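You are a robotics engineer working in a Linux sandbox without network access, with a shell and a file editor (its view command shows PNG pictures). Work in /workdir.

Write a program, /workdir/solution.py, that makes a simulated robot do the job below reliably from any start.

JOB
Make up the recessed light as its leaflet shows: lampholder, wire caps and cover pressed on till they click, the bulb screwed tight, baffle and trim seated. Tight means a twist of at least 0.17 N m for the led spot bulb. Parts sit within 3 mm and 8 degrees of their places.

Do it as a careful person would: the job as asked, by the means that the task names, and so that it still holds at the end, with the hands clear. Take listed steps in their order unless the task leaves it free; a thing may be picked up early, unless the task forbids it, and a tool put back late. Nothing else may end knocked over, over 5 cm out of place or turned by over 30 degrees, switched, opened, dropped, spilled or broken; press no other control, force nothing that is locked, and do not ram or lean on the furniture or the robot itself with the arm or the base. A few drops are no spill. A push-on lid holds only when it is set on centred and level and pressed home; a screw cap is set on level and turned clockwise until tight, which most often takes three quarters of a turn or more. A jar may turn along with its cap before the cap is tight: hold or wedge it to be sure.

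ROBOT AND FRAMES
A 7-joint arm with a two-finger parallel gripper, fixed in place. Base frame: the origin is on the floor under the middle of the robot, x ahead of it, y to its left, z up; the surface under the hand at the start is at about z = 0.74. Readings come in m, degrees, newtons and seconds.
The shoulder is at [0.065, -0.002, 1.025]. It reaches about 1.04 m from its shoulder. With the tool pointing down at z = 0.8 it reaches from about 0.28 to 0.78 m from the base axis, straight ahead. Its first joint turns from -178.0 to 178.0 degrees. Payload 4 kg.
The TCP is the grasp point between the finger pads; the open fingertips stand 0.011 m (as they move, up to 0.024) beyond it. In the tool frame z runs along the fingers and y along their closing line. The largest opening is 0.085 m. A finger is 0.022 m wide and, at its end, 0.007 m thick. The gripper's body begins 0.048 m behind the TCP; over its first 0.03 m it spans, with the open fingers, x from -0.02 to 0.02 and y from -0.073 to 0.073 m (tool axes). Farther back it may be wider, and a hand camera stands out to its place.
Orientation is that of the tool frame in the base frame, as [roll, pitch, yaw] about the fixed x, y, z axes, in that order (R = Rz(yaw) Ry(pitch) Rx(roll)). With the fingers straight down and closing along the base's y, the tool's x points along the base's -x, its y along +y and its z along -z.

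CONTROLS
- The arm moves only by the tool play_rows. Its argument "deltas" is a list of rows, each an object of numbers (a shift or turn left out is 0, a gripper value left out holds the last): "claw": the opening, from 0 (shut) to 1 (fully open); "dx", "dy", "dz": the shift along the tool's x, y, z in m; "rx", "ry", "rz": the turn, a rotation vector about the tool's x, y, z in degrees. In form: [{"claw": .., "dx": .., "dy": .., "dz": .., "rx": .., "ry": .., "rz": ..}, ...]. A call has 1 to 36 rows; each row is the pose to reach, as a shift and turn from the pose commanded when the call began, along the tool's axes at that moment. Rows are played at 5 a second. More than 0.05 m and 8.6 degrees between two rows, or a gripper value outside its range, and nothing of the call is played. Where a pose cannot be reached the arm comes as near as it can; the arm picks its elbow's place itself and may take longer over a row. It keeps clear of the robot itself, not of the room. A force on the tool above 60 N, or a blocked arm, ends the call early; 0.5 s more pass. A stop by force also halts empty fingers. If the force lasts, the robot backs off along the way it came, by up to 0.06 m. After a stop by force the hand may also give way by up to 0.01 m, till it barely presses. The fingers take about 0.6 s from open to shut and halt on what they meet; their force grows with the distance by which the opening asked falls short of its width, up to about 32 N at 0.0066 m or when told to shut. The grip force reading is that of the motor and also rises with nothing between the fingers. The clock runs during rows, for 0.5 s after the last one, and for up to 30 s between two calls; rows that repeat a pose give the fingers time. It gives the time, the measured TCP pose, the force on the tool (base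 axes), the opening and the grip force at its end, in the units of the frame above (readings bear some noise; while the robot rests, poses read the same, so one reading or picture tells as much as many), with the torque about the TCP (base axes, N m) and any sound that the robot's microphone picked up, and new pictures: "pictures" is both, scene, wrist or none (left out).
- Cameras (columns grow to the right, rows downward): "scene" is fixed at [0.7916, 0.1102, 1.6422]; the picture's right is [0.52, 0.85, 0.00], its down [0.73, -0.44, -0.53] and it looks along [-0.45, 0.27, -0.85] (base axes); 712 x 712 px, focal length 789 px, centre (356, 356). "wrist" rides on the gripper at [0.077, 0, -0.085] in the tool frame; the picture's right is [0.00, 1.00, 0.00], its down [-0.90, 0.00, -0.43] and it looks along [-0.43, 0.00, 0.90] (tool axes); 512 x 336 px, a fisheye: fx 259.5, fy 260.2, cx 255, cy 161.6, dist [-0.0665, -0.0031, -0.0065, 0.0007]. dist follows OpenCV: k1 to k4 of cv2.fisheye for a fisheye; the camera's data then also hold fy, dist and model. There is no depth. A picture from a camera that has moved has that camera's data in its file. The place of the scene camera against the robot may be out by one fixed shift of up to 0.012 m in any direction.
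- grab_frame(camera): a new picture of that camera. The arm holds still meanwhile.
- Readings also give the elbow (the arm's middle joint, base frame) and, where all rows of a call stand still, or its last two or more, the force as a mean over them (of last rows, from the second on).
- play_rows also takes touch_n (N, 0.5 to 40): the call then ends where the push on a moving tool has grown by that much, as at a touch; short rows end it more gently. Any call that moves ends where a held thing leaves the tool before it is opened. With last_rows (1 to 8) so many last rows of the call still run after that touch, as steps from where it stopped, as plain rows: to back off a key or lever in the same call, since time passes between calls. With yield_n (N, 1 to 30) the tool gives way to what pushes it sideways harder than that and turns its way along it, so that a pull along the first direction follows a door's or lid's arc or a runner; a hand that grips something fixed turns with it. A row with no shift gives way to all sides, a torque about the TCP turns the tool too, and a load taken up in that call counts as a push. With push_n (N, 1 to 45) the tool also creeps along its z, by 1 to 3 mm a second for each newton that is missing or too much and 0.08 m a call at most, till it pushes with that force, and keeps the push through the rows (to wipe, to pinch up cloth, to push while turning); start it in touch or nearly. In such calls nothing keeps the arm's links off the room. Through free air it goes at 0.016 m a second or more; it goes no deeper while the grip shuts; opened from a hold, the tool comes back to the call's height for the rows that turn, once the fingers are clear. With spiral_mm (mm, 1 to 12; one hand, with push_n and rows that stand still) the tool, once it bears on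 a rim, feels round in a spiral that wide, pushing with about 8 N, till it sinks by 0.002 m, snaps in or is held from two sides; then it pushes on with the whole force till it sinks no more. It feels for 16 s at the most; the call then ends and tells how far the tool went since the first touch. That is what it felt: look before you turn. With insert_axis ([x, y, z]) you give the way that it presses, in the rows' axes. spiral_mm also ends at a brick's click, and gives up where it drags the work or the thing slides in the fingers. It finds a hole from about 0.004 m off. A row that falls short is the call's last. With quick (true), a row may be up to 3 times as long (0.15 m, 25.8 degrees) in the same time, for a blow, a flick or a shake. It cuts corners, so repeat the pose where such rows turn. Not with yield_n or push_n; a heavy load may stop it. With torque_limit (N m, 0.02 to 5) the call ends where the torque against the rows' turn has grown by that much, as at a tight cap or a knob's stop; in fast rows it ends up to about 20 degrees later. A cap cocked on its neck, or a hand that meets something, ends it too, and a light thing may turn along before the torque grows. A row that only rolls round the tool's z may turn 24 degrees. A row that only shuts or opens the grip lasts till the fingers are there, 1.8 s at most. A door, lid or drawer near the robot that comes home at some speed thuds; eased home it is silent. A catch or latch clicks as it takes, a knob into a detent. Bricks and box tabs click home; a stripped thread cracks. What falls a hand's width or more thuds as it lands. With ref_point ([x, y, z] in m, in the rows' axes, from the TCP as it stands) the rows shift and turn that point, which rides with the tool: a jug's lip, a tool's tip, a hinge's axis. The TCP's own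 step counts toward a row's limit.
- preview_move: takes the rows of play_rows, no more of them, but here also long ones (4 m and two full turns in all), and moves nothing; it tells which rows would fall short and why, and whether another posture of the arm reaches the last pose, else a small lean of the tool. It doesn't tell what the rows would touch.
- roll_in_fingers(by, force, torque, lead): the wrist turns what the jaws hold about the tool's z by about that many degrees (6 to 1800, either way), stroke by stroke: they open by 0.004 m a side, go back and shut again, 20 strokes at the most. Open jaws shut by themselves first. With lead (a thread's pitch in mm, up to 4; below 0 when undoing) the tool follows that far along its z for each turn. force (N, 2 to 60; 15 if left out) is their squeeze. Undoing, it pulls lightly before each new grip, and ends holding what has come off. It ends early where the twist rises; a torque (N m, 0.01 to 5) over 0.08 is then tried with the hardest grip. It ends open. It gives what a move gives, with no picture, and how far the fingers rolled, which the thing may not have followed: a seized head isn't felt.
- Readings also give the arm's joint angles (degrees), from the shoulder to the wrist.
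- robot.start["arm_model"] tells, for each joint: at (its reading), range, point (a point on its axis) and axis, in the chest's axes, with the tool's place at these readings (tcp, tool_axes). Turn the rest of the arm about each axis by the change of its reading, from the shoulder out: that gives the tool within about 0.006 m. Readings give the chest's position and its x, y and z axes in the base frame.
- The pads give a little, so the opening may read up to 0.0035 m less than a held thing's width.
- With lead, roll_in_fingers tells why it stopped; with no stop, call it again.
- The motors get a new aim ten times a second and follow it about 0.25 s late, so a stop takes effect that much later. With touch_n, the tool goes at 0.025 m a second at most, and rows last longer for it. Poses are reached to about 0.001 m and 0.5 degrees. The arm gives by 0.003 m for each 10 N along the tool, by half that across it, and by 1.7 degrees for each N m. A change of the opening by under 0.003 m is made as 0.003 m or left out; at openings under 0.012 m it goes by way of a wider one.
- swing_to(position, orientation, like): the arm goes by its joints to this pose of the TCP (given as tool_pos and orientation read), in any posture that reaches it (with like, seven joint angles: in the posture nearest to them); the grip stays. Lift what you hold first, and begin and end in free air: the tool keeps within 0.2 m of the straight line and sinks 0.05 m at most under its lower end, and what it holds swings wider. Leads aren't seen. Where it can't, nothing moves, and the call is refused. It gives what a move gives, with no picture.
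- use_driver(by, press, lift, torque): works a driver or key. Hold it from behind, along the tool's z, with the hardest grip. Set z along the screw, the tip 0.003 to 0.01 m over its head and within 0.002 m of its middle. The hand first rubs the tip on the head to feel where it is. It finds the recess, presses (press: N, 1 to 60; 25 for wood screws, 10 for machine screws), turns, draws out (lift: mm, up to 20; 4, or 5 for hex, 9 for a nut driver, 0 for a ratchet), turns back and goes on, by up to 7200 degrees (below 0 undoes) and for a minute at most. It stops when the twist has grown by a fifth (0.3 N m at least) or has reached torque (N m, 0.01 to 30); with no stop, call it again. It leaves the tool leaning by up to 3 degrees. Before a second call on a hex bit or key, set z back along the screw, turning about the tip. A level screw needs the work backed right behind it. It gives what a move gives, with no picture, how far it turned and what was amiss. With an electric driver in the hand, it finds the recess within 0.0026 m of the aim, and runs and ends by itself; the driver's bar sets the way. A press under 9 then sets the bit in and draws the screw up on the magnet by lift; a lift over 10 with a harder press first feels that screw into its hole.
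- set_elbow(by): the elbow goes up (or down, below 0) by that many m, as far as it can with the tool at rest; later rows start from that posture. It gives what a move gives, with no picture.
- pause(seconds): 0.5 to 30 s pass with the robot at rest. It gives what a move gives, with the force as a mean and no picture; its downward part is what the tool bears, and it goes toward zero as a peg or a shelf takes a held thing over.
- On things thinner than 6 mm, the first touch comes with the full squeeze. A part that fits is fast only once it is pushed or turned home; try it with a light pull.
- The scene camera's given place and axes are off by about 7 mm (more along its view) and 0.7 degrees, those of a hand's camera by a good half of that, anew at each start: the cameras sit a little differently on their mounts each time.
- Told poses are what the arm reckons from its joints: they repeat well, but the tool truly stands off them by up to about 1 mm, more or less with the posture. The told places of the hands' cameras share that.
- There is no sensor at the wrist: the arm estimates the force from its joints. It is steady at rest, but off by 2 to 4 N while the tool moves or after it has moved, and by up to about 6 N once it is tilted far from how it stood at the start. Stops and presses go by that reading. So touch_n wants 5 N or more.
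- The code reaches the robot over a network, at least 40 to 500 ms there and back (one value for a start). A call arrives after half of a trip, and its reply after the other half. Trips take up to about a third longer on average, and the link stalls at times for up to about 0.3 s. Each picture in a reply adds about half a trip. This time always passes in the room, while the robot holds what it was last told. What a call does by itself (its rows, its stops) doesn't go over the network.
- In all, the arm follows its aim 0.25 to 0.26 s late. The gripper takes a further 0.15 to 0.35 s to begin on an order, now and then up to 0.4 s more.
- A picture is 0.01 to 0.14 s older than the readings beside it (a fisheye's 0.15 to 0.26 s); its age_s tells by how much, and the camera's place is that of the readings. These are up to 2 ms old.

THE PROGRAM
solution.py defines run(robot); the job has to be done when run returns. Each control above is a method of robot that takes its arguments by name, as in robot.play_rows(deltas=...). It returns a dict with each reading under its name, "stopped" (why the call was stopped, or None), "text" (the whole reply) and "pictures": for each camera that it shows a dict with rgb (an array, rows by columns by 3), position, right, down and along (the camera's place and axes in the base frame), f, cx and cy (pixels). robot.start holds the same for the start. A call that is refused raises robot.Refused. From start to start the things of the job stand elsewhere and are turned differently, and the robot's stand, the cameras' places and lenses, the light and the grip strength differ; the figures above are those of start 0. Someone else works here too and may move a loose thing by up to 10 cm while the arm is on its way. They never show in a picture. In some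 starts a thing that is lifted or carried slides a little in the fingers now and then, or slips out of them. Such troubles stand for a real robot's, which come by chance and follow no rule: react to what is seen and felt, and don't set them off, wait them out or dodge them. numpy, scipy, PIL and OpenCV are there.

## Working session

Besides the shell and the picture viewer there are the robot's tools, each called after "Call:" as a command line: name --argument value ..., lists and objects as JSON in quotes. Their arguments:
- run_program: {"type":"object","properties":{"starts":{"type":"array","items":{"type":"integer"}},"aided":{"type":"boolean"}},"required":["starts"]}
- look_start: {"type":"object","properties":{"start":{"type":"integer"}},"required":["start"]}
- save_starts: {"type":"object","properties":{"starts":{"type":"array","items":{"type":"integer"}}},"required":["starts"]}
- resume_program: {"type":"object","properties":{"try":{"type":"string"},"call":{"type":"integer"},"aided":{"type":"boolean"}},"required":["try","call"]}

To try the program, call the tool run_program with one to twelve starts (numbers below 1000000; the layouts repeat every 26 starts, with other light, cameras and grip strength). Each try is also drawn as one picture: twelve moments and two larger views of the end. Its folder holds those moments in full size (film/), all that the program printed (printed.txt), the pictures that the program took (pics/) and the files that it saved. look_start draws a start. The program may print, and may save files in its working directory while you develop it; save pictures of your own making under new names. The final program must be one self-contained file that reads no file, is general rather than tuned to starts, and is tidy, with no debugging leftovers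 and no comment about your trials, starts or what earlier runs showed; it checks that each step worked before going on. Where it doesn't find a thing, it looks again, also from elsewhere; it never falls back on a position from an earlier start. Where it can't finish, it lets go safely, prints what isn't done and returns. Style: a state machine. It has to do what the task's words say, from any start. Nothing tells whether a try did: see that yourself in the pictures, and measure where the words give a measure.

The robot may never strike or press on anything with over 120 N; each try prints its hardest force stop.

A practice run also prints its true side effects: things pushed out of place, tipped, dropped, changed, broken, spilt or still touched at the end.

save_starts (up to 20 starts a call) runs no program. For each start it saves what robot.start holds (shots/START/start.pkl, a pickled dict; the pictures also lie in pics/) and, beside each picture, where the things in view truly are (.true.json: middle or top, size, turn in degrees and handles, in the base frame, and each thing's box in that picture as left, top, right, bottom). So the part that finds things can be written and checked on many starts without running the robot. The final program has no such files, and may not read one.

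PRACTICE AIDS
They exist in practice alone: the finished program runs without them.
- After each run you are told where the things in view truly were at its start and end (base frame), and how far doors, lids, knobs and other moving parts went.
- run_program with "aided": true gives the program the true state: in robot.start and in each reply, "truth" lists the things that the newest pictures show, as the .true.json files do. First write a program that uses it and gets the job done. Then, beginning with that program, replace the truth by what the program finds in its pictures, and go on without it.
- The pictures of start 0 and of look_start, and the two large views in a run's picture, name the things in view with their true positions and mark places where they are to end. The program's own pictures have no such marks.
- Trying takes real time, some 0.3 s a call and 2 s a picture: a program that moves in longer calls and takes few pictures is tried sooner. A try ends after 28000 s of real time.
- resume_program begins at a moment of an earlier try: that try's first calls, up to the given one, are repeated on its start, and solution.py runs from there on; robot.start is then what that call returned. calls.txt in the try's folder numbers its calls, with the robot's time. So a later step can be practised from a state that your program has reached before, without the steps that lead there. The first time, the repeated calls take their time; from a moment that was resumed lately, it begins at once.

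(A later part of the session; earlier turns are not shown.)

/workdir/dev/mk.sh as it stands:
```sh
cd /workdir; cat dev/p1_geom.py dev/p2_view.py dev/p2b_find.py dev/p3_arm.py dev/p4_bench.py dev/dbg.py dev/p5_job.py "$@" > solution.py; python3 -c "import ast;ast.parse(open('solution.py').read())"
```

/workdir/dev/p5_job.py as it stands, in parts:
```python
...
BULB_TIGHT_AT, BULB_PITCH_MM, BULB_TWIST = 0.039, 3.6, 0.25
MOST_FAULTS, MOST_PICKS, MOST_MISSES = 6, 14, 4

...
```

```bash
cd /workdir; cat dev/p4_bench.py
```

```text
# ---------------------------------------------------------------- what is where

class Thing:
    """A thing on the bench. `view` is the picture that its pose was taken from."""

    def __init__(self, shape, pose, quality=1.0, view=None):
        self.shape, self.pose, self.quality, self.view = shape, pose, quality, view
        self.fixed = shape in (HOUSING, LEAFLET)

    @property
    def middle(self):
        return self.pose(self.shape.middle)

    @property
    def range(self):
        return np.linalg.norm(self.view.eye.p - self.middle) if self.view else 0.3


class Bench:
    """The things found so far, kept up to date from each picture."""

    def __init__(self, housing, leaflet):
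        self.housing, self.leaflet = housing, leaflet
        self.things = [Thing(HOUSING, housing), Thing(LEAFLET, leaflet)]
        self.mirages = []
        self.table_marks = [leaflet([x, 0, 0]) for x in (-0.2, 0.2)]

    def solids(self, without=None):
        return [solid for thing in self.things if thing is not without for solid in solids_of(thing.shape, thing.pose)]

    def loose(self, shape):
        return [thing for thing in self.things if thing.shape is shape and not thing.fixed]

    def left(self, shape):
        return shape.count - sum(thing.shape is shape and thing.fixed for thing in self.things)

    def forget(self, thing):
        self.things = [other for other in self.things if other is not thing]

    def hidden(self, points, view, things):
        """Which points lie inside or behind one of the things."""
        rays = points + np.arange(0, 0.2, 0.003)[:, None, None] * unit(view.eye.p - points)
        gaps = [solid.gap(rays) for thing in things for solid in solids_of(thing.shape, thing.pose)]
        return (np.min(gaps, axis=(0, 1)) < 0) if gaps else np.zeros(len(points), bool)

    def in_plain_sight(self, thing, view):
        points = thing.pose(thing.shape.hull[::max(1, len(thing.shape.hull) // 20)])
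        others = [other for other in self.things if other is not thing]
        shown = view.shows(points) & ~self.hidden(points, view, others)
        return np.linalg.norm(view.eye.p - thing.middle) < 0.3 and shown.mean() > 0.85

    def enter(self, new):
        """Takes in a sighting, unless it is off the bench or a part of something seen better."""
        x, y, _ = self.housing.inverse()(new.middle)
        if new.quality < 0.6 or not (-0.42 < x < 0.52 and -0.32 < y < 0.34):
            return
        doubted = any(shape is new.shape and np.linalg.norm(p - new.middle) < 0.02 for shape, p in self.mirages)
        if doubted and new.quality < 0.9 and new.range > 0.24:
            return
        for old in self.loose(new.shape):
            apart = np.linalg.norm(old.middle - new.middle)
            if apart < new.shape.radius + 0.007:
                better = new.quality - 0.8 * new.range > old.quality - 0.8 * old.range - 0.03 * (old.view is not new.view)
                if better or old.view is None or (apart > 0.006 and old.view is not new.view and new.range < 0.3 and new.quality > 0.85):
                    old.pose, old.quality, old.view = new.pose, new.quality, new.view
                return
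        rivals = [thing for thing in self.things if thing.fixed or thing.shape is STAND or new.quality < 0.8]
        if not self.hidden(new.pose([UP * new.shape.height * 0.6]), new.view, rivals)[0]:
            self.things.append(new)

    def observe(self, view):
        """Takes in all that a picture shows on the table."""
        for shape, finder in FINDERS.items():
            for found in sorted(finder(view, TABLE) if self.left(shape) else (), key=lambda f: -f.quality):
                self.enter(Thing(shape, found.pose, found.quality, view))
        for thing in list(self.things):
            if not thing.fixed and thing.view is not view and self.in_plain_sight(thing, view):
                there = fit(thing.shape, thing.pose, [view])
                if there.quality < 0.45 or (thing.shape is CAP and orangeness(view, there.pose(CAP.middle)) < 0.35):
                    self.forget(thing)
        for shape in FINDERS:
            ranked = sorted(self.loose(shape), key=lambda thing: -thing.quality - 0.1 * (thing.view is view))
            for thing in ranked[self.left(shape):]:
                if thing.quality < 0.8 or not self.left(shape):
                    self.forget(thing)

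    def mark_table(self):
        """Notes that there is table under everything now known."""
        self.table_marks += [thing.middle for thing in self.things if thing.quality > 0.8 and thing.shape is not LEAFLET]

    def on_table(self, point):
        """How far a point lies inside the part of the table that things were seen on."""
        marks = cv2.convexHull(np.array(self.table_marks)[:, :2].astype(np.float32))
        return cv2.pointPolygonTest(marks, tuple(point[:2]), True)

    def free_spots(self, thing, foot):
        """Places well inside the table and the arm's reach with room round them, the handiest first."""
        x, y = np.meshgrid(np.arange(-0.3, 0.4, 0.015), np.arange(-0.2, 0.2, 0.015))
        spots = self.housing(np.column_stack([x.ravel(), y.ravel(), 0 * x.ravel()]))
        inside = np.array([self.on_table(spot) for spot in spots])
        room = np.min([solid._replace(wall=0).gap(spots) for solid in self.solids(thing)], axis=0) - thing.shape.radius
        reach = np.linalg.norm((spots - foot)[:, :2], axis=1)
        cost = (100 * np.linalg.norm((spots - thing.middle)[:, :2], axis=1) + 1000 * np.maximum(0.06 - room, 0)
                + 500 * np.maximum(np.abs(reach - 0.51) - 0.11, 0) + 1000 * np.maximum(0.025 - inside, 0))
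        chosen = []
        for k in np.argsort(cost):
            if room[k] > 0.012 and inside[k] > 0 and all(np.linalg.norm(spots[k] - s) > 0.04 for s, _ in chosen):
                chosen.append((spots[k], cost[k]))
            if len(chosen) == 6:
                break
        return chosen


# ---------------------------------------------------------------- choosing grasps

# How the fingers take a part: the tool's pose in the part's frame, and the opening that they shut to.
# A hold that isn't `final` serves only to move the part to a better place on the table.
Hold = namedtuple("Hold", "tool width cost final")


def hold(point, depth, width, slant, cost, final=True):
    """The fingertips `depth` beyond a point of the part, slanted from its axis about their closing line."""
    R = tool_down(0, slant)
    return Hold(Pose(np.array(point) - R[:, 2] * (fingertip(width) - depth), R), width, cost, final)


def skew_hold(shape, skew, slant, aside):
    """A hold over the corners of a lying part, for where there is no room to take it straight across."""
    width = float(np.abs(heading(skew)[:2]) @ (2 * shape.radius, shape.height))
    straight = hold(shape.middle, 0.005, round(width, 3), slant, 35 + 1000 * abs(aside), False)
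    tool = straight.tool.turned(turn([skew, 0, 0]), shape.middle)
    return straight._replace(tool=tool.shifted(aside * tool.R[:, 0]))


def slants(least, most, step=15):
    return sorted({sign * slant for slant in range(least, most + 1, step) for sign in (1, -1)})


HOLDS = {
    HOLDER: [hold((0, 0, 0.026), 0.007, 0.038, s, 0.3 * abs(s), abs(s) <= 15) for s in slants(0, 105)]
    + [hold((0, 0, 0.012), 0.007, 0.038, s, 30, False) for s in slants(120, 165)],
    BULB: [hold((0, 0, 0.0555), 0.012, 0.050, s, 0.3 * abs(abs(s) - 34) + 20 * (s > 0), abs(s) < 80)
           for s in slants(14, 144, 10)]
    + [hold((0, 0, 0.012), 0.006, 0.026, s, 40, False) for s in slants(60, 135)],
    CAP: [hold((0, 0, 0.0115), depth, 0.014, s, 0.3 * abs(s) + 20 * (depth < 0.005))
          for s in slants(0, 15) for depth in (0.004, 0.009)]
    + [hold((0, 0, 0.0115), 0.004, 0.014, s, 0.5 * abs(abs(s) - 45) + 4 * (s > 0), False)
       for s in slants(31, 59, 7) + slants(75, 90)]
    + [hold((0, 0, 0.0075), 0.004, 0.014, s, 25, False) for s in slants(105, 135)]
    + [skew_hold(CAP, skew, s, aside) for skew in slants(25, 65, 20) + [90, -90]
       for s in slants(75, 105) for aside in (0, -0.005, 0.005)],
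    COVER: [hold((x, 0, 0.0), 0.0, 0.060, s, 0.4 * abs(s) + 500 * abs(x), abs(x) < 0.04 and abs(s) <= 40)
            for s in slants(0, 50, 10) for x in (0, -0.015, 0.015, -0.03, 0.03, -0.045, 0.045)],
    BAFFLE: [hold((0, y, 0.019 + 0.00012 * abs(s)), 0.0, 0.008, s, abs(s)) for s in slants(0, 15) for y in (-0.063, 0.063)],
    TRIM: [hold((0, y, 0.002), 0.0, 0.0225, s, 0.4 * abs(s)) for s in slants(0, 36, 12) for y in (-0.0638, 0.0638)],
}
HOVER = 0.045
DETOUR = 45

# `grip` is the part's pose in the tool frame; `play` is how far each finger opens off it.
Grasp = namedtuple("Grasp", "tool posture grip hold play cost")
Move = namedtuple("Move", "grasp place play final cost")


class Planner:
    """Chooses how to take a part and where to put it, within the arm's reach and the room round the hand."""

    def __init__(self, arm, bench):
        self.arm, self.bench = arm, bench
        self.failed = []

    def snags(self, thing):
        """How often taking a part has gone wrong where it lies now."""
        return sum(np.linalg.norm(tool.p - thing.middle) < 0.04 for tool in self.failed)

    def strain(self, tools, width, plays, solids):
        """The cost of working at each tool pose (inf where it can't be done), the fingers' play and the posture."""
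        cost, play = np.full(len(tools), np.inf), np.zeros(len(tools))
        if not tools:
            return cost, play, np.zeros((0, 7))
        (low, posture), (high, above) = (self.arm.ease([tool.shifted(UP * k) for tool in tools]) for k in (0, HOVER))
        margin = np.minimum(low, high)
        able = np.nonzero((margin > 7) & (np.abs(posture - above).max(1) < 45))[0]
        wrist = hand(width)[hand(width)[:, 2] < -0.03]
        able = able[clearance(wrist, [tools[k] for k in able], [TABLE_TOP]) > 0.006]
        shut = clearance(hand(width), [tools[k] for k in able], solids, 0.01)
        able, shut = able[shut > 0.0005], shut[shut > 0.0005]
        for each in plays:
            gap = clearance(hand(width + 2 * each), [tools[k] for k in able], solids, 0.01)
            tight = 3000 * (0.01 - gap) + 2500 * (plays[0] - each) + 15000 * np.maximum(0.004 - gap, 0)
            better = (gap > 0.0015) & (tight < cost[able])
            cost[able[better]], play[able[better]] = tight[better], each
            able = able[gap < 0.01]
        cost += 2 * np.maximum(20 - margin, 0) + np.maximum(np.abs(posture[:, 0]) - 75, 0) + 6 * (posture[:, 5] < 0)
        for k in np.nonzero(np.isfinite(cost))[0]:
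            cost[k] += sum(40 for distance, angle in map(tools[k].apart, self.failed) if distance < 0.03 and angle < 25)
        return cost, play, posture

    def grasps(self, shape, pose, solids, final_only=False):
        """For each hold that can be had on a part, the best way to get it."""
        floor = pose(shape.hull)[:, 2].min()
        spins = [pose @ level([0, 0, 0], spin) for spin in range(0, 360, 180 if shape is COVER else 15)]
        options = []
        for each in HOLDS[shape]:
            for spun in spins if each.final or not final_only else ():
                tool = spun @ each.tool
                if tool.axis[2] < -0.46 and abs(tool.R[2, 1]) < (0.14 if shape is CAP else 0.52):
                    up = unit(UP - tool.R[2, 1] * tool.R[:, 1])
                    tips = tool(hand(each.width)[hand(each.width)[:, 2] > 0])
                    options.append((each, spun, tool.shifted(up * max(0, floor + 0.0013 - tips[:, 2].min()) / up[2])))
        best = {}
        for width in {each.width for each, _, _ in options}:
            alike = [option for option in options if option[0].width == width]
            strains = self.strain([tool for _, _, tool in alike], width, (0.008, 0.005, 0.0025), solids)
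            for (each, spun, tool), cost, play, posture in zip(alike, *strains):
                cost += each.cost + 25 * abs(tool.R[2, 1])
                if np.isfinite(cost) and (id(each) not in best or cost < best[id(each)].cost):
                    best[id(each)] = Grasp(tool, posture, tool.inverse() @ spun, each, play, cost)
        return sorted(best.values(), key=lambda grasp: grasp.cost)

    def placings(self, grasp, places, solids, final):
        """The moves that bring a grasped part to one of the places, the best first."""
        places = [place for place in places if (place @ grasp.grip.inverse()).axis[2] < (-0.25 if final else -0.46)]
        tools = [place @ grasp.grip.inverse() for place in places]
        costs, plays, postures = self.strain(tools, grasp.hold.width, (0.005, 0.002), solids)
        costs += 0.06 * np.abs(postures - grasp.posture).max(1) + 15 * (postures[:, 5] * grasp.posture[5] < 0)
        return [Move(grasp, places[k], plays[k], final, grasp.cost + costs[k])
                for k in np.argsort(costs) if np.isfinite(costs[k])]

    def homes(self, shape, home):
        return [home @ level([0, 0, 0], spin) for spin in range(0, 360, 180 if shape is COVER else 15)]

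    def straight_home(self, shape, grasps, home, solids):
        best = None
        for grasp in grasps:
            if grasp.hold.final and (best is None or grasp.cost < best.cost - 3):
                for move in self.placings(grasp, self.homes(shape, home), solids, True)[:1]:
                    best = move if best is None or move.cost < best.cost else best
        return best

    def rests(self, shape, spot, upright, solids):
        """The ways in which a part can rest at a spot; lying, only those from which it is easily taken up."""
        if upright:
            return [level(spot, yaw) for yaw in range(0, 360, 20)] if shape is not BULB else []
        if shape not in (HOLDER, BULB, CAP):
            return []
        poses = [lying(shape, spot, yaw, BULB_RISE * (shape is BULB)) @ level([0, 0, 0], 180) for yaw in range(0, 360, 20)]
        onward = hold(shape.middle, 0.0, 2 * shape.radius, -45, 0)
        costs = self.strain([pose @ onward.tool for pose in poses], onward.width, (0.008,), solids)[0]
        return [pose @ level([0, 0, 0], spin) for pose, cost in zip(poses, costs) if cost <= min(costs.min() + 8, 25)
                for spin in (0, 180)]

    def ways_aside(self, thing, grasps, upright):
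        """The moves that put a part down at a free spot, the best first."""
        solids, moves = self.bench.solids(thing), []
        for spot, cost in self.bench.free_spots(thing, self.arm.kin.foot):
            if moves and moves[0].cost < grasps[0].cost + cost + 5:
                break
            places = self.rests(thing.shape, spot, upright, solids)
            moves += [move._replace(cost=move.cost + cost)
                      for grasp in grasps for move in self.placings(grasp, places, solids, False)[:1]]
            moves.sort(key=lambda move: move.cost)
        return moves

    def plan(self, thing, pose, home, detours=2):
        """The best move home, else to a resting place from which at most `detours` - 1 more are needed."""
        solids = self.bench.solids(thing)
        grasps = self.grasps(thing.shape, pose, solids, not detours)
        direct = self.straight_home(thing.shape, grasps, home, solids)
        if not detours or not grasps or (direct and direct.cost < DETOUR + 15):
            return direct
        options = [direct] if direct else []
        for upright in (True, False):
            for move in self.ways_aside(thing, grasps[:8], upright)[:3]:
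                if options and move.cost + DETOUR > min(option.cost for option in options):
                    break
                then = self.plan(thing, move.place, home, detours - 1)
                if then:
                    options.append(move._replace(cost=move.cost + DETOUR + then.cost))
                    break
        return min(options, key=lambda move: move.cost, default=None)

    def carry_way(self, goal, margin):
        """The way to a goal on which the load would come to least harm in a fall, or None if the arm has none."""
        middle = self.arm.load.mean(0)

        def risk(way):
            places = ride(middle[None], way)[:, 0]
            over_things = np.min([solid._replace(wall=0).side(places) for solid in self.arm.solids], axis=0) < 0.015
            near_edge = np.array([self.bench.on_table(place) for place in places]) < 0.01
            return np.sum(0.5 + (places[:, 2] - TABLE) / 0.03 + 2 * over_things + 2 * near_edge)

        return next(filter(self.arm.can_follow, sorted(self.arm.low_ways(goal, margin), key=risk)), None)

    def pressing(self, point, width, solids, slants=(0,)):
        """The easiest tool pose with the fingertips on a point, or None."""
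        tools = [Pose(point - R[:, 2] * fingertip(width) + UP * 0.011 * abs(R[2, 0]), R)
                 for R in (tool_down(yaw, slant) for yaw in range(0, 360, 15) for slant in slants)]
        costs = (self.strain(tools, width, (0.0,), solids)[0] + [0.5 * angle_between(tool.axis, -UP) for tool in tools]
                 + 0.05 * np.abs(self.arm.ease(tools)[1] - self.arm.joints).max(1))
        return tools[np.argmin(costs)] if np.isfinite(costs.min()) else None

    def slide(self, thing):
        """A free way along the table to where a part that can't be gripped can be, or None."""
        solids, options = self.bench.solids(thing), []
        inward = bearing(self.arm.kin.foot - thing.pose.p)
        for shift in (length * heading(inward + off) for length in (0.04, 0.07, 0.1) for off in slants(0, 90, 30)):
            end = thing.pose.shifted(shift)
            gaps = clearance(thing.shape.hull, between(thing.pose, end, 10), solids)
            if gaps.min() >= min(0.008, gaps[0] - 0.0005) and self.bench.on_table(end.p) > 0:
                options += [(grasp.cost + 100 * np.linalg.norm(shift), shift)
                            for grasp in self.grasps(thing.shape, end, solids)[:1]]
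        return min(options, key=lambda option: option[0])[1] if options else None
```

```bash
cd /workdir; cat dev/p2b_find.py
```

```text
# ---------------------------------------------------------------- finding things in one picture

class Plan:
    """A picture redrawn as seen from straight above, true to scale at one height over a floor."""

    STEP = 0.002

    def __init__(self, view, height, floor=TABLE):
        eye, z = view.eye.p, floor + height
        half = np.clip(1.1 * (eye[2] - z), 0.1, 0.42)
        span = np.arange(-half, half, self.STEP)
        x, y = np.meshgrid(eye[0] + span, eye[1] + span)
        self.view, self.floor, self.points = view, floor, np.stack([x, y, 0 * x + z], axis=-1)
        self.pixels = view.project(self.points)
        coarse = view.shows(self.points[::3, ::3]).astype(np.uint8)
        self.seen = cv2.resize(coarse, x.shape, interpolation=cv2.INTER_NEAREST) > 0

    def channel(self, name):
        return self.view.sample(name, self.pixels)

    def offsets(self, radius):
        span = np.arange(-int(radius / self.STEP) - 2, int(radius / self.STEP) + 3) * self.STEP
        return np.meshgrid(span, span)

    def mean(self, image, inner, outer):
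        """The mean of an image over a ring round each point."""
        r = np.hypot(*self.offsets(outer))
        ring = (r >= inner) & (r <= outer)
        return cv2.filter2D((image * self.seen).astype(np.float32), -1, ring / ring.sum())

    def round_edge(self, name, radius, inside):
        """The share of a circle round each point that is an edge, with the channel higher or lower inside."""
        image = cv2.GaussianBlur(np.log(self.channel(name) + 0.1), (0, 0), 0.8)
        gy, gx = np.gradient(image)
        weight = self.seen / (np.hypot(gx, gy) + 0.02)
        dx, dy = self.offsets(radius)
        r = np.maximum(np.hypot(dx, dy), 1e-6)
        ring = np.exp(-0.5 * ((r - radius) / self.STEP) ** 2)
        ring *= -inside / ring.sum() / r
        return sum(cv2.filter2D((g * weight).astype(np.float32), -1, ring * d) for g, d in ((gx, dx), (gy, dy)))

    def peaks(self, score, least, count, apart=0.02):
        score, found = np.where(self.seen, score, 0), []
        while len(found) < count and score.max() > least:
            point = self.points.reshape(-1, 3)[np.argmax(score)]
            found.append(at_height(point, self.floor))
            score[np.linalg.norm(self.points - point, axis=-1) < apart] = 0
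        return found


def best_fit(shape, guesses, views, quick=(6,), keep=3, **options):
    """The best of several guesses: each is tried quickly, the best few fully."""
    if len(guesses) > keep:
        tried = [fit(shape, guess, views, **{**options, "reaches": quick}) for guess in guesses]
        guesses = [f.pose for f in sorted(tried, key=lambda f: -f.quality)[:keep]]
    return max((fit(shape, guess, views, **options) for guess in guesses), key=lambda f: f.quality)


def lying(shape, spot, yaw, rise=0.0):
    """A round part on its side at a spot, its top end toward yaw and raised by `rise` degrees."""
    R = turn(UP * yaw) @ turn([0, 90 - rise, 0])
    pose = Pose(spot - R @ shape.middle, R)
    return pose.shifted(UP * (spot[2] - pose(shape.hull)[:, 2].min()))


def reversed_ends(shape, pose):
    return pose.turned(turn(pose.R[:, 1] * 180), pose(shape.middle))


def median_of(view, channel, points):
    seen = view.shows(points, 0.0)
    return float(np.median(view.read(channel, points)[seen])) if seen.any() else np.nan


def find_housing(view):
    plan = Plan(view, CAN_TOP)
    dark = plan.channel("red") < 0.62
    score = plan.round_edge("light", CAN_BORE, -1) * plan.mean(dark, 0, 0.055) * plan.mean(dark, 0, 0.02)
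    fits = []
    for centre in plan.peaks(score, 0.15, 2):
        guesses = [level(centre, yaw) for yaw in range(0, 360, 4)]
        box = rectangle(0.8 * BOX_HX, 0.9 * BOX_HY, BOX_TOP, BOX_AT)
        box = np.vstack([box, (box + box.mean(0)) / 2])
        light = [view.read("red", g(box)).mean() + 1 - view.shows(g(box)).mean() for g in guesses]
        fits.append(best_fit(HOUSING, [guesses[k] for k in np.argsort(light)[:8]], [view]))
    return fits


def find_stand(view, floor):
    plan = Plan(view, STAND.height, floor)
    score = plan.round_edge("red", 0.0138, -1) * plan.mean(plan.channel("yellow") > 0.06, 0.016, 0.027)
    fits = [best_fit(STAND, [level(p, yaw) for yaw in range(0, 90, 15)], [view]) for p in plan.peaks(score, 0.25, 2)]
    return [f for f in fits if median_of(view, "red", f.pose(circle(0.008, STAND.height))) < 0.65]


def find_trim(view, floor):
    plan = Plan(view, TRIM.height, floor)
    score = plan.round_edge("blue", 0.075, 1) + plan.round_edge("blue", 0.0525, -1)
    fits = [fit(TRIM, level(p), [view]) for p in plan.peaks(score, 0.5, 2)]
    return [f for f in fits if median_of(view, "blue", f.pose(circle(0.064, TRIM.height))) > 1.05]


def find_baffle(view, floor):
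    plan = Plan(view, 0.015, floor)
    light = plan.channel("red")
    score = plan.mean(light < 0.4, 0.04, 0.062) * plan.mean(light > 0.45, 0, 0.022)
    return [fit(BAFFLE, level(p), [view], reaches=(12, 6, 3, 2)) for p in plan.peaks(score, 0.4, 1)]


def white_blobs(view, floor, inner, outer):
    plan = Plan(view, outer / 1.5, floor)
    white = (plan.channel("blue") > 1.12) & (plan.channel("warm") < -0.15)
    return plan.peaks(plan.mean(white, 0, inner) - plan.mean(white, outer, outer + 0.012), 0.35, 3, 0.035)


def find_holder(view, floor):
    plan = Plan(view, HOLDER.height, floor)
    score = plan.round_edge("blue", 0.019, 1) + plan.round_edge("blue", 0.0134, -1)
    fits = [fit(HOLDER, level(p), [view]) for p in plan.peaks(score, 0.5, 3)]
    fits = [f for f in fits if median_of(view, "blue", f.pose(circle(0.0165, HOLDER.height))) > 1.05]
    if not any(f.quality > 0.85 for f in fits):
        for p in white_blobs(view, floor, 0.015, 0.029):
            guesses = [lying(HOLDER, p, yaw) for yaw in range(0, 360, 30)] + [reversed_ends(HOLDER, level(p))]
            fits.append(best_fit(HOLDER, guesses, [view]))
    return fits


def find_bulb(view, floor):
    fits = []
    for p in white_blobs(view, floor, 0.02, 0.036):
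        guesses = [lying(BULB, p - 0.008 * heading(yaw), yaw, BULB_RISE) for yaw in range(0, 360, 20)]
        fits.append(best_fit(BULB, guesses + [reversed_ends(BULB, level(p))], [view], reaches=(10, 6, 3, 2)))
    return fits


def orangeness(view, middle, radius=0.003, share=50):
    """How deep an orange a circle round a place shows, in all but `share` percent of it at the most."""
    points = middle + circle(radius, 0)
    return np.percentile(view.read("orange", points) / (view.read("red", points) + 0.01), share)


def cap_coloured(view, pose):
    """Whether a place is deep orange and most of what lies round it is not."""
    middle = pose(CAP.middle)
    return orangeness(view, middle) > 0.44 and orangeness(view, middle, 0.019, 62) < 0.25


def find_caps(view, floor):
    plan = Plan(view, 0.008, floor)
    red = plan.channel("red")
    orange = (plan.channel("orange") > 0.4 * red) & (plan.channel("yellow") < 0.48 * red) & (red > 0.4)
    score = plan.mean(orange, 0, 0.007) - 2 * plan.mean(orange, 0.017, 0.026)
    fits = [best_fit(CAP, [lying(CAP, p, yaw) for yaw in (0, 45, 90, 135)] + [level(p)], [view], reaches=(4, 2, 2))
            for p in plan.peaks(score, 0.4, 6, 0.014)]
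    return [f for f in fits if cap_coloured(view, f.pose)]


def cap_sense(view, pose):
    """Above 0 where the picture shows the cap's closed end at the pose's top, below 0 where at its bottom.

    A dark groove runs round the cap nearer its closed end, and the open end has a dark hole."""
    eye = pose.inverse()(view.eye.p) - CAP.middle
    end_on, sense = unit(eye)[2], 0.0
    if abs(end_on) < 0.8:
        along = np.arange(0.002, 0.0171, 0.00025)
        side = 0.007 * heading(bearing(eye) + np.linspace(-50, 50, 30))
        light = view.read("red", pose(side[:, None] + along[:, None] * UP)).mean(0)
        dip = (np.roll(light, 8) + np.roll(light, -8)) / 2 / light - 1
        sense += dip[np.abs(along - 0.0125) < 0.0011].max() - dip[np.abs(along - 0.0065) < 0.0011].max()
    if abs(end_on) > 0.5:
        face = np.vstack([circle(r, CAP.height * (end_on > 0), 16) for r in (0.001, 0.002, 0.003, 0.004)])
        light = view.read("red", pose(face))
        spot = 1 - np.percentile(light, 5) / np.percentile(light, 80)
        sense -= np.sign(end_on) * np.clip(spot - 0.17, -0.08, 0.15)
    return sense


def holder_sense(view, pose):
    """Above 0 where the picture shows the lampholder's bore at the pose's top, below 0 where at its bottom."""
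    end_on = unit(pose.inverse()(view.eye.p) - HOLDER.middle)[2]
    if abs(end_on) < 0.5:
        return 0.0
    inner, rim = (np.median(view.read("blue", pose(circle(r, HOLDER.height * (end_on > 0))))) for r in (0.0105, 0.016))
    return np.sign(end_on) * np.clip(0.85 - inner / rim, -0.1, 0.3)


SENSES = {CAP: cap_sense, HOLDER: holder_sense}


def find_cover(view, floor):
    plan = Plan(view, COVER.height, floor)
    yellow = plan.channel("yellow")
    score = plan.mean(yellow > 0.4, 0, 0.016) * plan.mean(plan.channel("warm") < -0.03, 0.021, 0.029)
    return [best_fit(COVER, [level(p, yaw) for yaw in range(0, 180, 12)], [view]) for p in plan.peaks(score, 0.12, 2)]


FINDERS = {STAND: find_stand, HOLDER: find_holder, BULB: find_bulb, CAP: find_caps,
           COVER: find_cover, BAFFLE: find_baffle, TRIM: find_trim}


def find_anywhere(shape, views, home, taken):
    """A part that may lean or lie on top of other things, from several views; it is at none of the `taken` places."""
    guesses = [home, home.shifted(UP * 0.01)] + [found.pose for height in np.arange(0, 0.11, 0.02)
                                                 for found in FINDERS[shape](views[0], TABLE + height)]
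    guesses = [pose for pose in guesses if all(np.linalg.norm(pose(shape.middle) - p) > 0.012 for p in taken)]
    guesses += [pose.turned(turn(heading(side) * 22), pose(shape.middle)) for pose in guesses for side in range(0, 360, 60)]
    return best_fit(shape, guesses, views, (10, 5), 8, spread=LEANING, reaches=(8, 5, 3, 2))


def find_leaflet(views, housing):
    """The leaflet's pose: where its lower part is grey paper and the strip round it is wood."""
    xs, zs = np.linspace(-0.195, 0.195, 9), (0.012, 0.03, 0.06)
    paper = np.array([[x, 0.008 * LEAFLET_SLOPE, 0.008] for x in xs]
                     + [[x, z * LEAFLET_SLOPE, z] for x in (-0.2, 0.2) for z in zs])
    wood = np.array([[x, -0.008, 0] for x in xs] + [[x, z * LEAFLET_SLOPE, z] for x in (-0.225, 0.225) for z in zs])
    x, y = np.meshgrid(np.arange(-0.3, 0.35, 0.01), np.arange(0.12, 0.4, 0.007))
    shifts = np.stack([x, y, 0 * x], axis=-1).reshape(-1, 1, 3)
    best = (-np.inf, None)
    for yaw in range(-21, 22, 3):
        score = 0
        for points, sign in ((paper, -1), (wood, 1)):
            world = housing(shifts + level([0, 0, 0], yaw)(points))
            for view in views:
                pixels = view.project(world)
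                warmth = view.sample("warm", pixels) / (view.sample("light", pixels) + 0.1)
                inside = (pixels[..., 1] > 0) & (pixels[..., 1] < view.centre[1] + 30)
                score = score + sign * (np.clip(warmth + 0.16, -0.1, 0.1) * inside).sum(1)
        if score.max() > best[0]:
            best = (score.max(), housing @ level(shifts[np.argmax(score), 0], yaw))
    return best[1]
```

```bash
cd /workdir; cat dev/p2_view.py; sed -n 1,110p dev/p1_geom.py
```

```text
# ---------------------------------------------------------------- the hand

CAMERA_AT = np.array([0.077, 0.0, -0.085])
CAMERA_LEAN = 25.5
FULL_OPEN = 0.085


def fingertip(width):
    """How far the fingertips stand beyond the TCP at an opening."""
    return float(np.interp(width, [0.0, 0.02, 0.038, 0.05, 0.06, 0.07, 0.085],
                           [0.024, 0.0245, 0.0238, 0.0225, 0.0205, 0.0175, 0.011]))


def hand_boxes(width):
    """The gripper as boxes in the tool frame: (low corner, high corner) each."""
    half, tip = width / 2, fingertip(width)
    outer = np.interp(width, [0.0, 0.05, 0.085], [0.063, 0.069, 0.075])
    middle = (half + 0.027 + outer) / 2
    finger = [((-0.011, half, tip - 0.038), (0.011, half + 0.007, tip)),
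              ((-0.008, half + 0.007, tip - 0.042), (0.008, half + 0.013, tip - 0.007)),
              ((-0.016, half, tip - 0.055), (0.016, half + 0.027, tip - 0.040)),
              ((-0.020, max(half - 0.015, 0), tip - 0.072), (0.020, middle + 0.004, tip - 0.055)),
              ((-0.020, 0.0, -0.098), (0.020, outer, tip - 0.072))]
    mirrored = [((lo[0], -hi[1], lo[2]), (hi[0], -lo[1], hi[2])) for lo, hi in finger]
    body = [((-0.038, -0.038, -0.27), (0.038, 0.038, -0.103)),
            ((-0.057, -0.018, -0.125), (-0.03, 0.018, -0.083)),
            ((0.064, -0.014, -0.122), (0.099, 0.014, -0.088)),
            ((0.03, -0.047, -0.172), (0.082, 0.047, -0.14))]
    return np.array(finger + mirrored + body)


# ---------------------------------------------------------------- pictures

class View:
    """One picture of the hand camera. `mount` is the turn and shift that corrects its told pose."""

    def __init__(self, picture, tool, width, mount):
        self.rgb = picture["rgb"].astype(np.float32)
        u, _, vt = np.linalg.svd(np.column_stack([picture[k] for k in ("right", "down", "along")]))
        self.told = Pose(np.array(picture["position"]), u @ vt)
        self.focal = np.array([picture["f"], picture["fy"]])
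        self.centre = np.array([picture["cx"], picture["cy"]])
        self.dist = np.array(picture["dist"])
        self.tool, self.width = tool, width
        self.remount(mount)
        self.table = self.table_colour()
        red, green, blue = cv2.split(self.rgb / self.table)
        self.channels = {"red": red, "blue": blue, "light": (red + green + blue) / 3, "warm": red - blue,
                         "orange": red - (green + blue) / 2, "yellow": green - blue}

    def remount(self, mount):
        self.eye = self.told @ Pose(mount[3:], turn(mount[:3]))

    def table_colour(self):
        """The bare wood's colour in this picture, which all colours are compared with."""
        pixels = np.mgrid[4:self.rgb.shape[1]:6, 4:self.rgb.shape[0]:6].reshape(2, -1).T
        colours = self.rgb[pixels[:, 1], pixels[:, 0]] + 1
        red, green, blue = colours.T
        wood = (red > 1.08 * blue) & (red < 2.1 * blue) & (red < 1.45 * green) & (red > 80)
        if wood.sum() < 50:
            return np.array([190, 160, 130], np.float32)
        wood &= green >= np.percentile(green[wood], 40)
        return np.median(colours[wood], axis=0)

    def bend(self, theta):
        return theta * np.polyval([*self.dist[::-1], 1.0], theta ** 2)

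    def project(self, points):
        c = (points - self.eye.p) @ self.eye.R
        r = np.maximum(np.hypot(c[..., 0], c[..., 1]), 1e-9)
        theta = np.minimum(np.arctan2(r, c[..., 2]), 1.3)
        return c[..., :2] * (self.bend(theta) / r)[..., None] * self.focal + self.centre

    def sample(self, channel, pixels):
        pixels = pixels.astype(np.float32)
        flat = pixels.reshape(-1, pixels.shape[-2], 2)
        values = cv2.remap(self.channels[channel], flat, None, cv2.INTER_LINEAR, borderMode=cv2.BORDER_REPLICATE)
        return values.reshape(pixels.shape[:-1])

    def read(self, channel, points):
        return self.sample(channel, self.project(points))

    def shows(self, points, slack=0.003):
        """Which points lie in the picture with no part of the gripper in front of them."""
        pixels = self.project(points)
        height, width = self.rgb.shape[:2]
        seen = ((pixels[..., 1] > 3) & (pixels[..., 1] < height - 12)
                & (np.linalg.norm(pixels - self.centre, axis=-1) < width / 2 - 10))
        into_tool = self.tool.inverse()
        eye = into_tool(self.eye.p).astype(np.float32)
        ray = (into_tool(points[seen]) - eye + 1e-9).astype(np.float32)
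        free = np.ones(len(ray), bool)
        for low, high in hand_boxes(self.width)[:10].astype(np.float32):
            a, b = (low - slack - eye) / ray, (high + slack - eye) / ray
            enter, leave = np.minimum(a, b).max(1), np.maximum(a, b).min(1)
            free &= (enter > leave) | (enter > 1)
        seen[seen] = free
        return seen


def viewpoint(target, distance, yaw, pitch=0.0, aim=12.0):
    """The tool pose that shows a target at a distance, `aim` degrees above the picture's middle."""
    R = tool_down(yaw, pitch)
    a = np.radians(CAMERA_LEAN - aim)
    return Pose(target - R @ (CAMERA_AT + distance * np.array([-np.sin(a), 0, np.cos(a)])), R)


# ---------------------------------------------------------------- shapes and their fit to pictures

def circle(radius, z, n=48):
    return radius * heading(np.arange(n) * 360 / n) + z * UP


def lathe(*profile):
    return np.vstack([circle(radius, z) for radius, z in profile])


def rectangle(hx, hy, z, x=0.0):
    return np.array([[x - hx, -hy, z], [x + hx, -hy, z], [x + hx, hy, z], [x - hx, hy, z]])


def block(hx, hy, height):
    return np.vstack([rectangle(hx, hy, 0), rectangle(hx, hy, height)])


# The outline of the convex hull of `points`. `inside` is +1 where the channel is higher inside it, 0 if either.
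# An edge with `facing` is flat and shows from that side of the shape (+1: its top) only.
# Where it runs into the outline of the points `joins`, it is left out.
Edge = namedtuple("Edge", "points channel inside facing samples joins", defaults=(0, 48, None))


class Shape:
    """A thing's edges, with the origin in the middle of the end that goes down.

    `rings` is what a round thing puts in the way when upright: (radius, top, wall or 0) each."""

    def __init__(self, name, height, edges, hull=None, rings=(), count=1):
        self.name, self.height, self.edges, self.rings, self.count = name, height, edges, rings, count
        self.hull = edges[0].points if hull is None else hull
        self.middle = UP * height / 2
        self.radius = np.linalg.norm(self.hull[:, :2], axis=1).max()


def outline(edge, eye):
    """Evenly spread points of an edge as seen from the eye, and a step along the edge at each."""
    along = unit(edge.points.mean(0) - eye)
    if edge.facing and along[2] * edge.facing > -0.15:
        return None
    across = unit(np.cross(along, np.eye(3)[np.argmin(np.abs(along))]))
    plane = np.column_stack([across, np.cross(along, across)])

    def flatten(points):
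        return ((points - eye) @ plane / np.maximum((points - eye) @ along, 1e-3)[:, None]).astype(np.float32)

    flat = flatten(edge.points)
    order = cv2.convexHull(flat, returnPoints=False)[:, 0]
    order = np.r_[order, order[0]]
    length = np.r_[0, np.cumsum(np.linalg.norm(np.diff(flat[order], axis=0), axis=1))]
    at = (np.arange(edge.samples) + 0.5) / edge.samples * length[-1]
    points, ahead = (np.column_stack([np.interp(s, length, c) for c in edge.points[order].T])
                     for s in (at, at + length[-1] * 1e-3))
    if edge.joins is not None:
        other = cv2.convexHull(flatten(edge.joins))
        free = np.array([cv2.pointPolygonTest(other, tuple(p), True) < -0.004 for p in flatten(points)])
        points, ahead = points[free], ahead[free]
    return (points, ahead - points) if len(points) > 3 else None


Match = namedtuple("Match", "view points pixels normals found")


def match_edges(shape, pose, view, reach, slack):
    """For each visible point on the shape's edges, the best picture edge within `reach` pixels."""
    parts = []
    steps = np.arange(-reach - 2, reach + 2.01, 0.5)
    for edge in shape.edges:
        seen = outline(edge, pose.inverse()(view.eye.p))
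        if seen is None:
            continue
        points, step = seen
        pixels = view.project(pose(points))
        tangent = unit(view.project(pose(points + step)) - pixels)
        normals = tangent[:, ::-1] * (1, -1)
        normals *= np.sign((normals * (pixels - view.project(pose(edge.points.mean(0))))).sum(1))[:, None]
        grid = pixels[:, None] + steps[:, None] * normals[:, None]
        profile = np.mean([view.sample(edge.channel, grid + k * tangent[:, None]) for k in (-1, 0, 1)], axis=0)
        light = view.sample("light", grid).mean(1, keepdims=True)
        slope = -2 * gaussian_filter1d(profile, 1.4, axis=1, order=1) / (light + 0.15)
        slope = slope * edge.inside if edge.inside else np.abs(slope)
        best = 4 + np.argmax((slope * (1 - 0.4 * (steps / reach) ** 2))[:, 4:-4], axis=1)
        rows = np.arange(len(best))
        for _ in range(2):
            best += np.argmax([slope[rows, best + k] for k in (-1, 0, 1)], axis=0) - 1
        before, peak, after = (slope[rows, best + k] for k in (-1, 0, 1))
        offset = steps[best] + 0.25 * np.clip((before - after) / np.minimum(before - 2 * peak + after, -1e-9), -1, 1)
        found = (peak > 0.025) & (peak >= before) & (peak >= after)
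        keep = view.shows(pose(points), slack)
        parts.append([a[keep] for a in (points, pixels + offset[:, None] * normals, normals, found)])
    return Match(view, *(np.concatenate(column) for column in zip(*parts))) if parts else None


def misses(matches, pose):
    """How many pixels each matched picture edge lies off the shape's edge."""
    return np.concatenate([((m.view.project(pose(m.points)) - m.pixels) * m.normals).sum(1) for m in matches])


def solve(residuals, x, weights, scale):
    """A few robust Gauss-Newton steps, with a pull of the unknowns (in units of their spread) to zero."""
    for _ in range(2):
        r = residuals(x)
        J = np.column_stack([(residuals(x + 1e-3 * e) - r) / 1e-3 for e in np.eye(len(x))])
        for _ in range(3):
            w = weights / (1 + (r / scale) ** 2)
            dx = -np.linalg.solve(J.T @ (J * w[:, None]) + np.eye(len(x)), J.T @ (w * r) + x)
            x, r = x + dx, r + J @ dx
    return x


ON_TABLE = (0.05, 0.05, 0, 0, 0, 60)
LEANING = (0.02, 0.02, 0.01, 15, 15, 15)
Fit = namedtuple("Fit", "pose quality")


def fit(shape, guess, views, spread=ON_TABLE, frame=None, reaches=(6, 3, 2), slack=0.003):
    """Moves a shape onto its edges in the views. `spread`: how far it may shift and turn in `frame`.

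    The quality is the share of its visible edge that the pictures bear out."""
    spread = np.array(spread, float)
    pivot, axes = level(guess(shape.middle)) if frame is None else frame
    if shape.rings:
        spread[3:] *= np.abs(guess.axis @ axes) < 0.9
    free = spread > 0

    def moved(x):
        change = np.zeros(6)
        change[free] = x * spread[free]
        return guess.turned(turn(axes @ change[3:]), pivot).shifted(axes @ change[:3])

    x = np.zeros(free.sum())
    for reach in reaches:
        matches = [m for m in (match_edges(shape, moved(x), view, reach, slack) for view in views) if m]
        found = np.concatenate([m.found for m in matches] + [np.zeros(0, bool)])
        if found.sum() < 10:
            return Fit(guess, 0.0)
        x = solve(lambda x: misses(matches, moved(x)), x, found * 1.0, max(0.6, reach / 4))
    tolerance = 0.8 + 0.1 / np.linalg.norm(views[0].eye.p - pivot)
    borne_out = found & (np.abs(misses(matches, moved(x))) < tolerance)
    return Fit(moved(x), borne_out.sum() / max(len(found), 0.5 * sum(e.samples for e in shape.edges)))


def fit_with_mount(shape, guess, views):
    """Fits a fixed, level shape to several views together with the camera's place on the hand."""
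    spread = np.array([0.6, 0.6, 0.6, 0.005, 0.005, 0.005, 0.05, 0.05, 20])

    def moved(x):
        change = x * spread
        for view in views:
            view.remount(change[:6])
        return guess.turned(turn(UP * change[8]), guess.p).shifted([change[6], change[7], 0])

    x = np.zeros(9)
    for reach in (16, 12, 8, 5, 3, 2, 2):
        matches = [m for m in (match_edges(shape, moved(x), view, reach, 0.003) for view in views) if m]
        found = np.concatenate([m.found for m in matches])
        x = solve(lambda x: misses(matches, moved(x)), x, found * 0.5, max(0.6, reach / 4))
    quality = np.mean(found & (np.abs(misses(matches, moved(x))) < 1.0))
    return Fit(moved(x), quality), (x * spread)[:6]


# ---------------------------------------------------------------- the things of the job (m)

# The housing's frame: on the table under the can's middle, x toward the splice box.
PLATE_TOP, CAN_FLOOR, SEAT_TOP, CAN_TOP, CAN_BORE = 0.019, 0.022, 0.0305, 0.090, 0.063
BOX_AT, BOX_TOP, BOX_HX, BOX_HY = 0.1185, 0.063, 0.025, 0.053
WIRE_PITCH, WIRE_TIP = 0.033, 0.051

HOUSING = Shape("housing", 0.0, [Edge(circle(CAN_BORE, CAN_TOP, 120), "light", -1, 1, 96),
                                 Edge(rectangle(BOX_HX, BOX_HY, BOX_TOP, BOX_AT), "light", -1, 1, 80),
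                                 Edge(circle(0.0236, SEAT_TOP), "light", 1, 1, 32)])
STAND = Shape("stand", 0.020, [Edge(block(0.028, 0.028, 0.020), "yellow", 1),
                               Edge(circle(0.0138, 0.020), "red", -1, 1)])
HOLDER = Shape("lampholder", 0.038, [Edge(lathe((0.019, 0), (0.019, 0.038)), "blue", 1),
                                     Edge(circle(0.0134, 0.038), "blue", -1, 1)], rings=[(0.019, 0.038, 0)])
BULB_RISE = 16
BULB_BASE = lathe((0.011, 0), (0.013, 0.002), (0.013, 0.023))
BULB_BODY = lathe((0.013, 0.023), (0.0253, 0.047), (0.0253, 0.064), (0.024, 0.066))
BULB_FACE = Edge(circle(0.021, 0.066), "yellow", 1, 1, 32)
BULB = Shape("bulb", 0.066, [Edge(BULB_BODY, "blue", 1, 0, 64), BULB_FACE],
             np.vstack([BULB_BASE, BULB_BODY]), rings=[(0.0253, 0.066, 0)])
HELD_BULB = Shape("bulb", 0.066, [Edge(BULB_BODY, "light", 0, 0, 64, BULB_BASE),
                                  Edge(BULB_BASE, "light", 0, 0, 40, BULB_BODY), BULB_FACE], rings=BULB.rings)
CAP = Shape("wire cap", 0.019, [Edge(lathe((0.0064, 0), (0.007, 0.0008), (0.007, 0.0175), (0.006, 0.019)), "orange", 1)],
            rings=[(0.007, 0.019, 0)], count=3)
COVER = Shape("cover", 0.011, [Edge(block(0.058, 0.030, 0.011), "red", -1, 0, 64),
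                               Edge(rectangle(0.0083, 0.0185, 0.011), "yellow", 1, 1, 32)],
              np.mgrid[-0.058:0.058:9j, -0.03:0.03:5j, 0:0.011:2j].reshape(3, -1).T)
BAFFLE = Shape("baffle", 0.037, [Edge(lathe((0.035, 0), (0.067, 0.0215), (0.067, 0.0235), (0.063, 0.037)), "red", -1, 0, 72),
                                 Edge(circle(0.0333, 0.001), "red", 1, 1)],
               rings=[(0.067, 0.024, 0.008), (0.063, 0.037, 0.004), (0.06, 0.014, 0.027)])
TRIM = Shape("trim", 0.018, [Edge(lathe((0.0753, 0.0075), (0.0753, 0.0175)), "blue", 1, 0, 72),
                             Edge(circle(0.0524, 0.018), "blue", -1, 1, 56)],
             lathe((0.058, 0), (0.075, 0.0075), (0.075, 0.018)), rings=[(0.075, 0.018, 0.0225)])
# The leaflet's frame: on the table under the middle of its front edge, y toward its back.
LEAFLET_SLOPE = 0.5
LEAFLET = Shape("leaflet", 0.265, [], np.array([[x, z * LEAFLET_SLOPE, z] for x in (-0.21, 0.21) for z in (0, 0.265)]))
from collections import namedtuple
from functools import lru_cache

import cv2
import numpy as np
from scipy.ndimage import gaussian_filter1d
from scipy.spatial.transform import Rotation

UP = np.array([0.0, 0.0, 1.0])
TABLE = 0.74


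# ---------------------------------------------------------------- geometry

def unit(v):
    v = np.asarray(v, float)
    return v / np.maximum(np.linalg.norm(v, axis=-1, keepdims=True), 1e-12)


def heading(deg):
    a = np.radians(deg)
    return np.stack([np.cos(a), np.sin(a), 0 * a], axis=-1)


def bearing(v):
    return float(np.degrees(np.arctan2(v[1], v[0])))


def wrap(deg, period=360.0):
    return (deg + period / 2) % period - period / 2


def at_height(p, z):
    return np.array([p[0], p[1], z])


def turn(rotvec_deg):
    return Rotation.from_rotvec(np.asarray(rotvec_deg, float), degrees=True).as_matrix()


def angle_between(a, b):
    return float(np.degrees(np.arccos(np.clip(unit(a) @ unit(b), -1, 1))))


def tool_down(yaw, pitch=0.0):
    """Fingers down, camera side toward yaw; pitch > 0 swings the fingers toward the camera side."""
    x = heading(yaw)
    return np.column_stack([x, np.cross(-UP, x), -UP]) @ turn([0, pitch, 0])


class Pose(namedtuple("Pose", "p R")):
    """A place and a rotation; `a @ b` chains two poses, `a(points)` carries points out of a's frame."""

    def __call__(self, points):
        return self.p + np.asarray(points, float) @ self.R.T

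    def __matmul__(self, other):
        return Pose(self(other.p), self.R @ other.R)

    def inverse(self):
        return Pose(-self.p @ self.R, self.R.T)

    def shifted(self, shift):
        return Pose(self.p + shift, self.R)

    def turned(self, R, pivot):
        return Pose(pivot + R @ (self.p - pivot), R @ self.R)

    def apart(self, other):
        """Distance in m and angle in degrees."""
        return np.linalg.norm(self.p - other.p), np.degrees(Rotation.from_matrix(self.R.T @ other.R).magnitude())

    @property
    def axis(self):
        return self.R[:, 2]


def level(p, yaw=0.0):
    return Pose(np.asarray(p, float), turn(UP * yaw))


class Kinematics:
    """The arm's joint chain, for choosing poses and postures that it can hold."""

    def __init__(self, start):
        model = start["arm_model"]
        chest, axes = np.array(start["chest position"]), np.array(start["chest axes"]).T
        self.rest = np.array(model["at"])
        self.range = np.array(model["range"])
        self.points = chest + np.array(model["point"]) @ axes.T
        self.axes = unit(np.array(model["axis"]) @ axes.T)
        self.tcp = chest + axes @ np.array(model["tcp"])
        self.tool = axes @ np.array(model["tool_axes"]).T
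        self.foot = at_height(self.points[0], 0.0)

    def forward(self, q):
        """Tool poses, joint points and joint axes for a batch of postures."""
        R = np.tile(np.eye(3), (len(q), 1, 1))
        t = np.zeros((len(q), 3))
        points, axes = [], []
        for j, (point, axis) in enumerate(zip(self.points, self.axes)):
            points.append(R @ point + t)
            axes.append(R @ axis)
            a = np.radians(q[:, j] - self.rest[j])[:, None, None]
            K = np.cross(np.eye(3), axis)
            R = R @ (np.eye(3) + np.sin(a) * K + (1 - np.cos(a)) * (K @ K))
            t = points[-1] - R @ point
        return R @ self.tcp + t, R @ self.tool, np.stack(points, 1), np.stack(axes, 1)

    def descend(self, q, p, R, steps, elbow_up):
```

```bash
cd /workdir; sed -i 's/MOST_FAULTS, MOST_PICKS, MOST_MISSES = 6, 14, 4/MOST_FAULTS, MOST_PICKS, MOST_MISSES = 8, 16, 8/' dev/p5_job.py; sh dev/mk.sh; ls runs | tail -8; cat dev/lg.sh
```

```text
023_start6
023_start9
024_start12
024_start2
024_start3
024_start6
025_start2
026_start2
# lg.sh rundir-prefix [pattern]: notes of a run
for d in /workdir/runs/$1; do echo "# $d"
grep -E "^(##|====)" $d/log.txt | grep -v "## pic" | sed 's/true-est/T/; s/^## //; s/  */ /g; s/\(\.[0-9][0-9]\)[0-9][0-9]\b/\1/g' | awk '/^====/{st=$2"/"$3; next}{print st": "$0}' | grep -E "${2:-.}" | cut -c1-${3:-150}; done
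```

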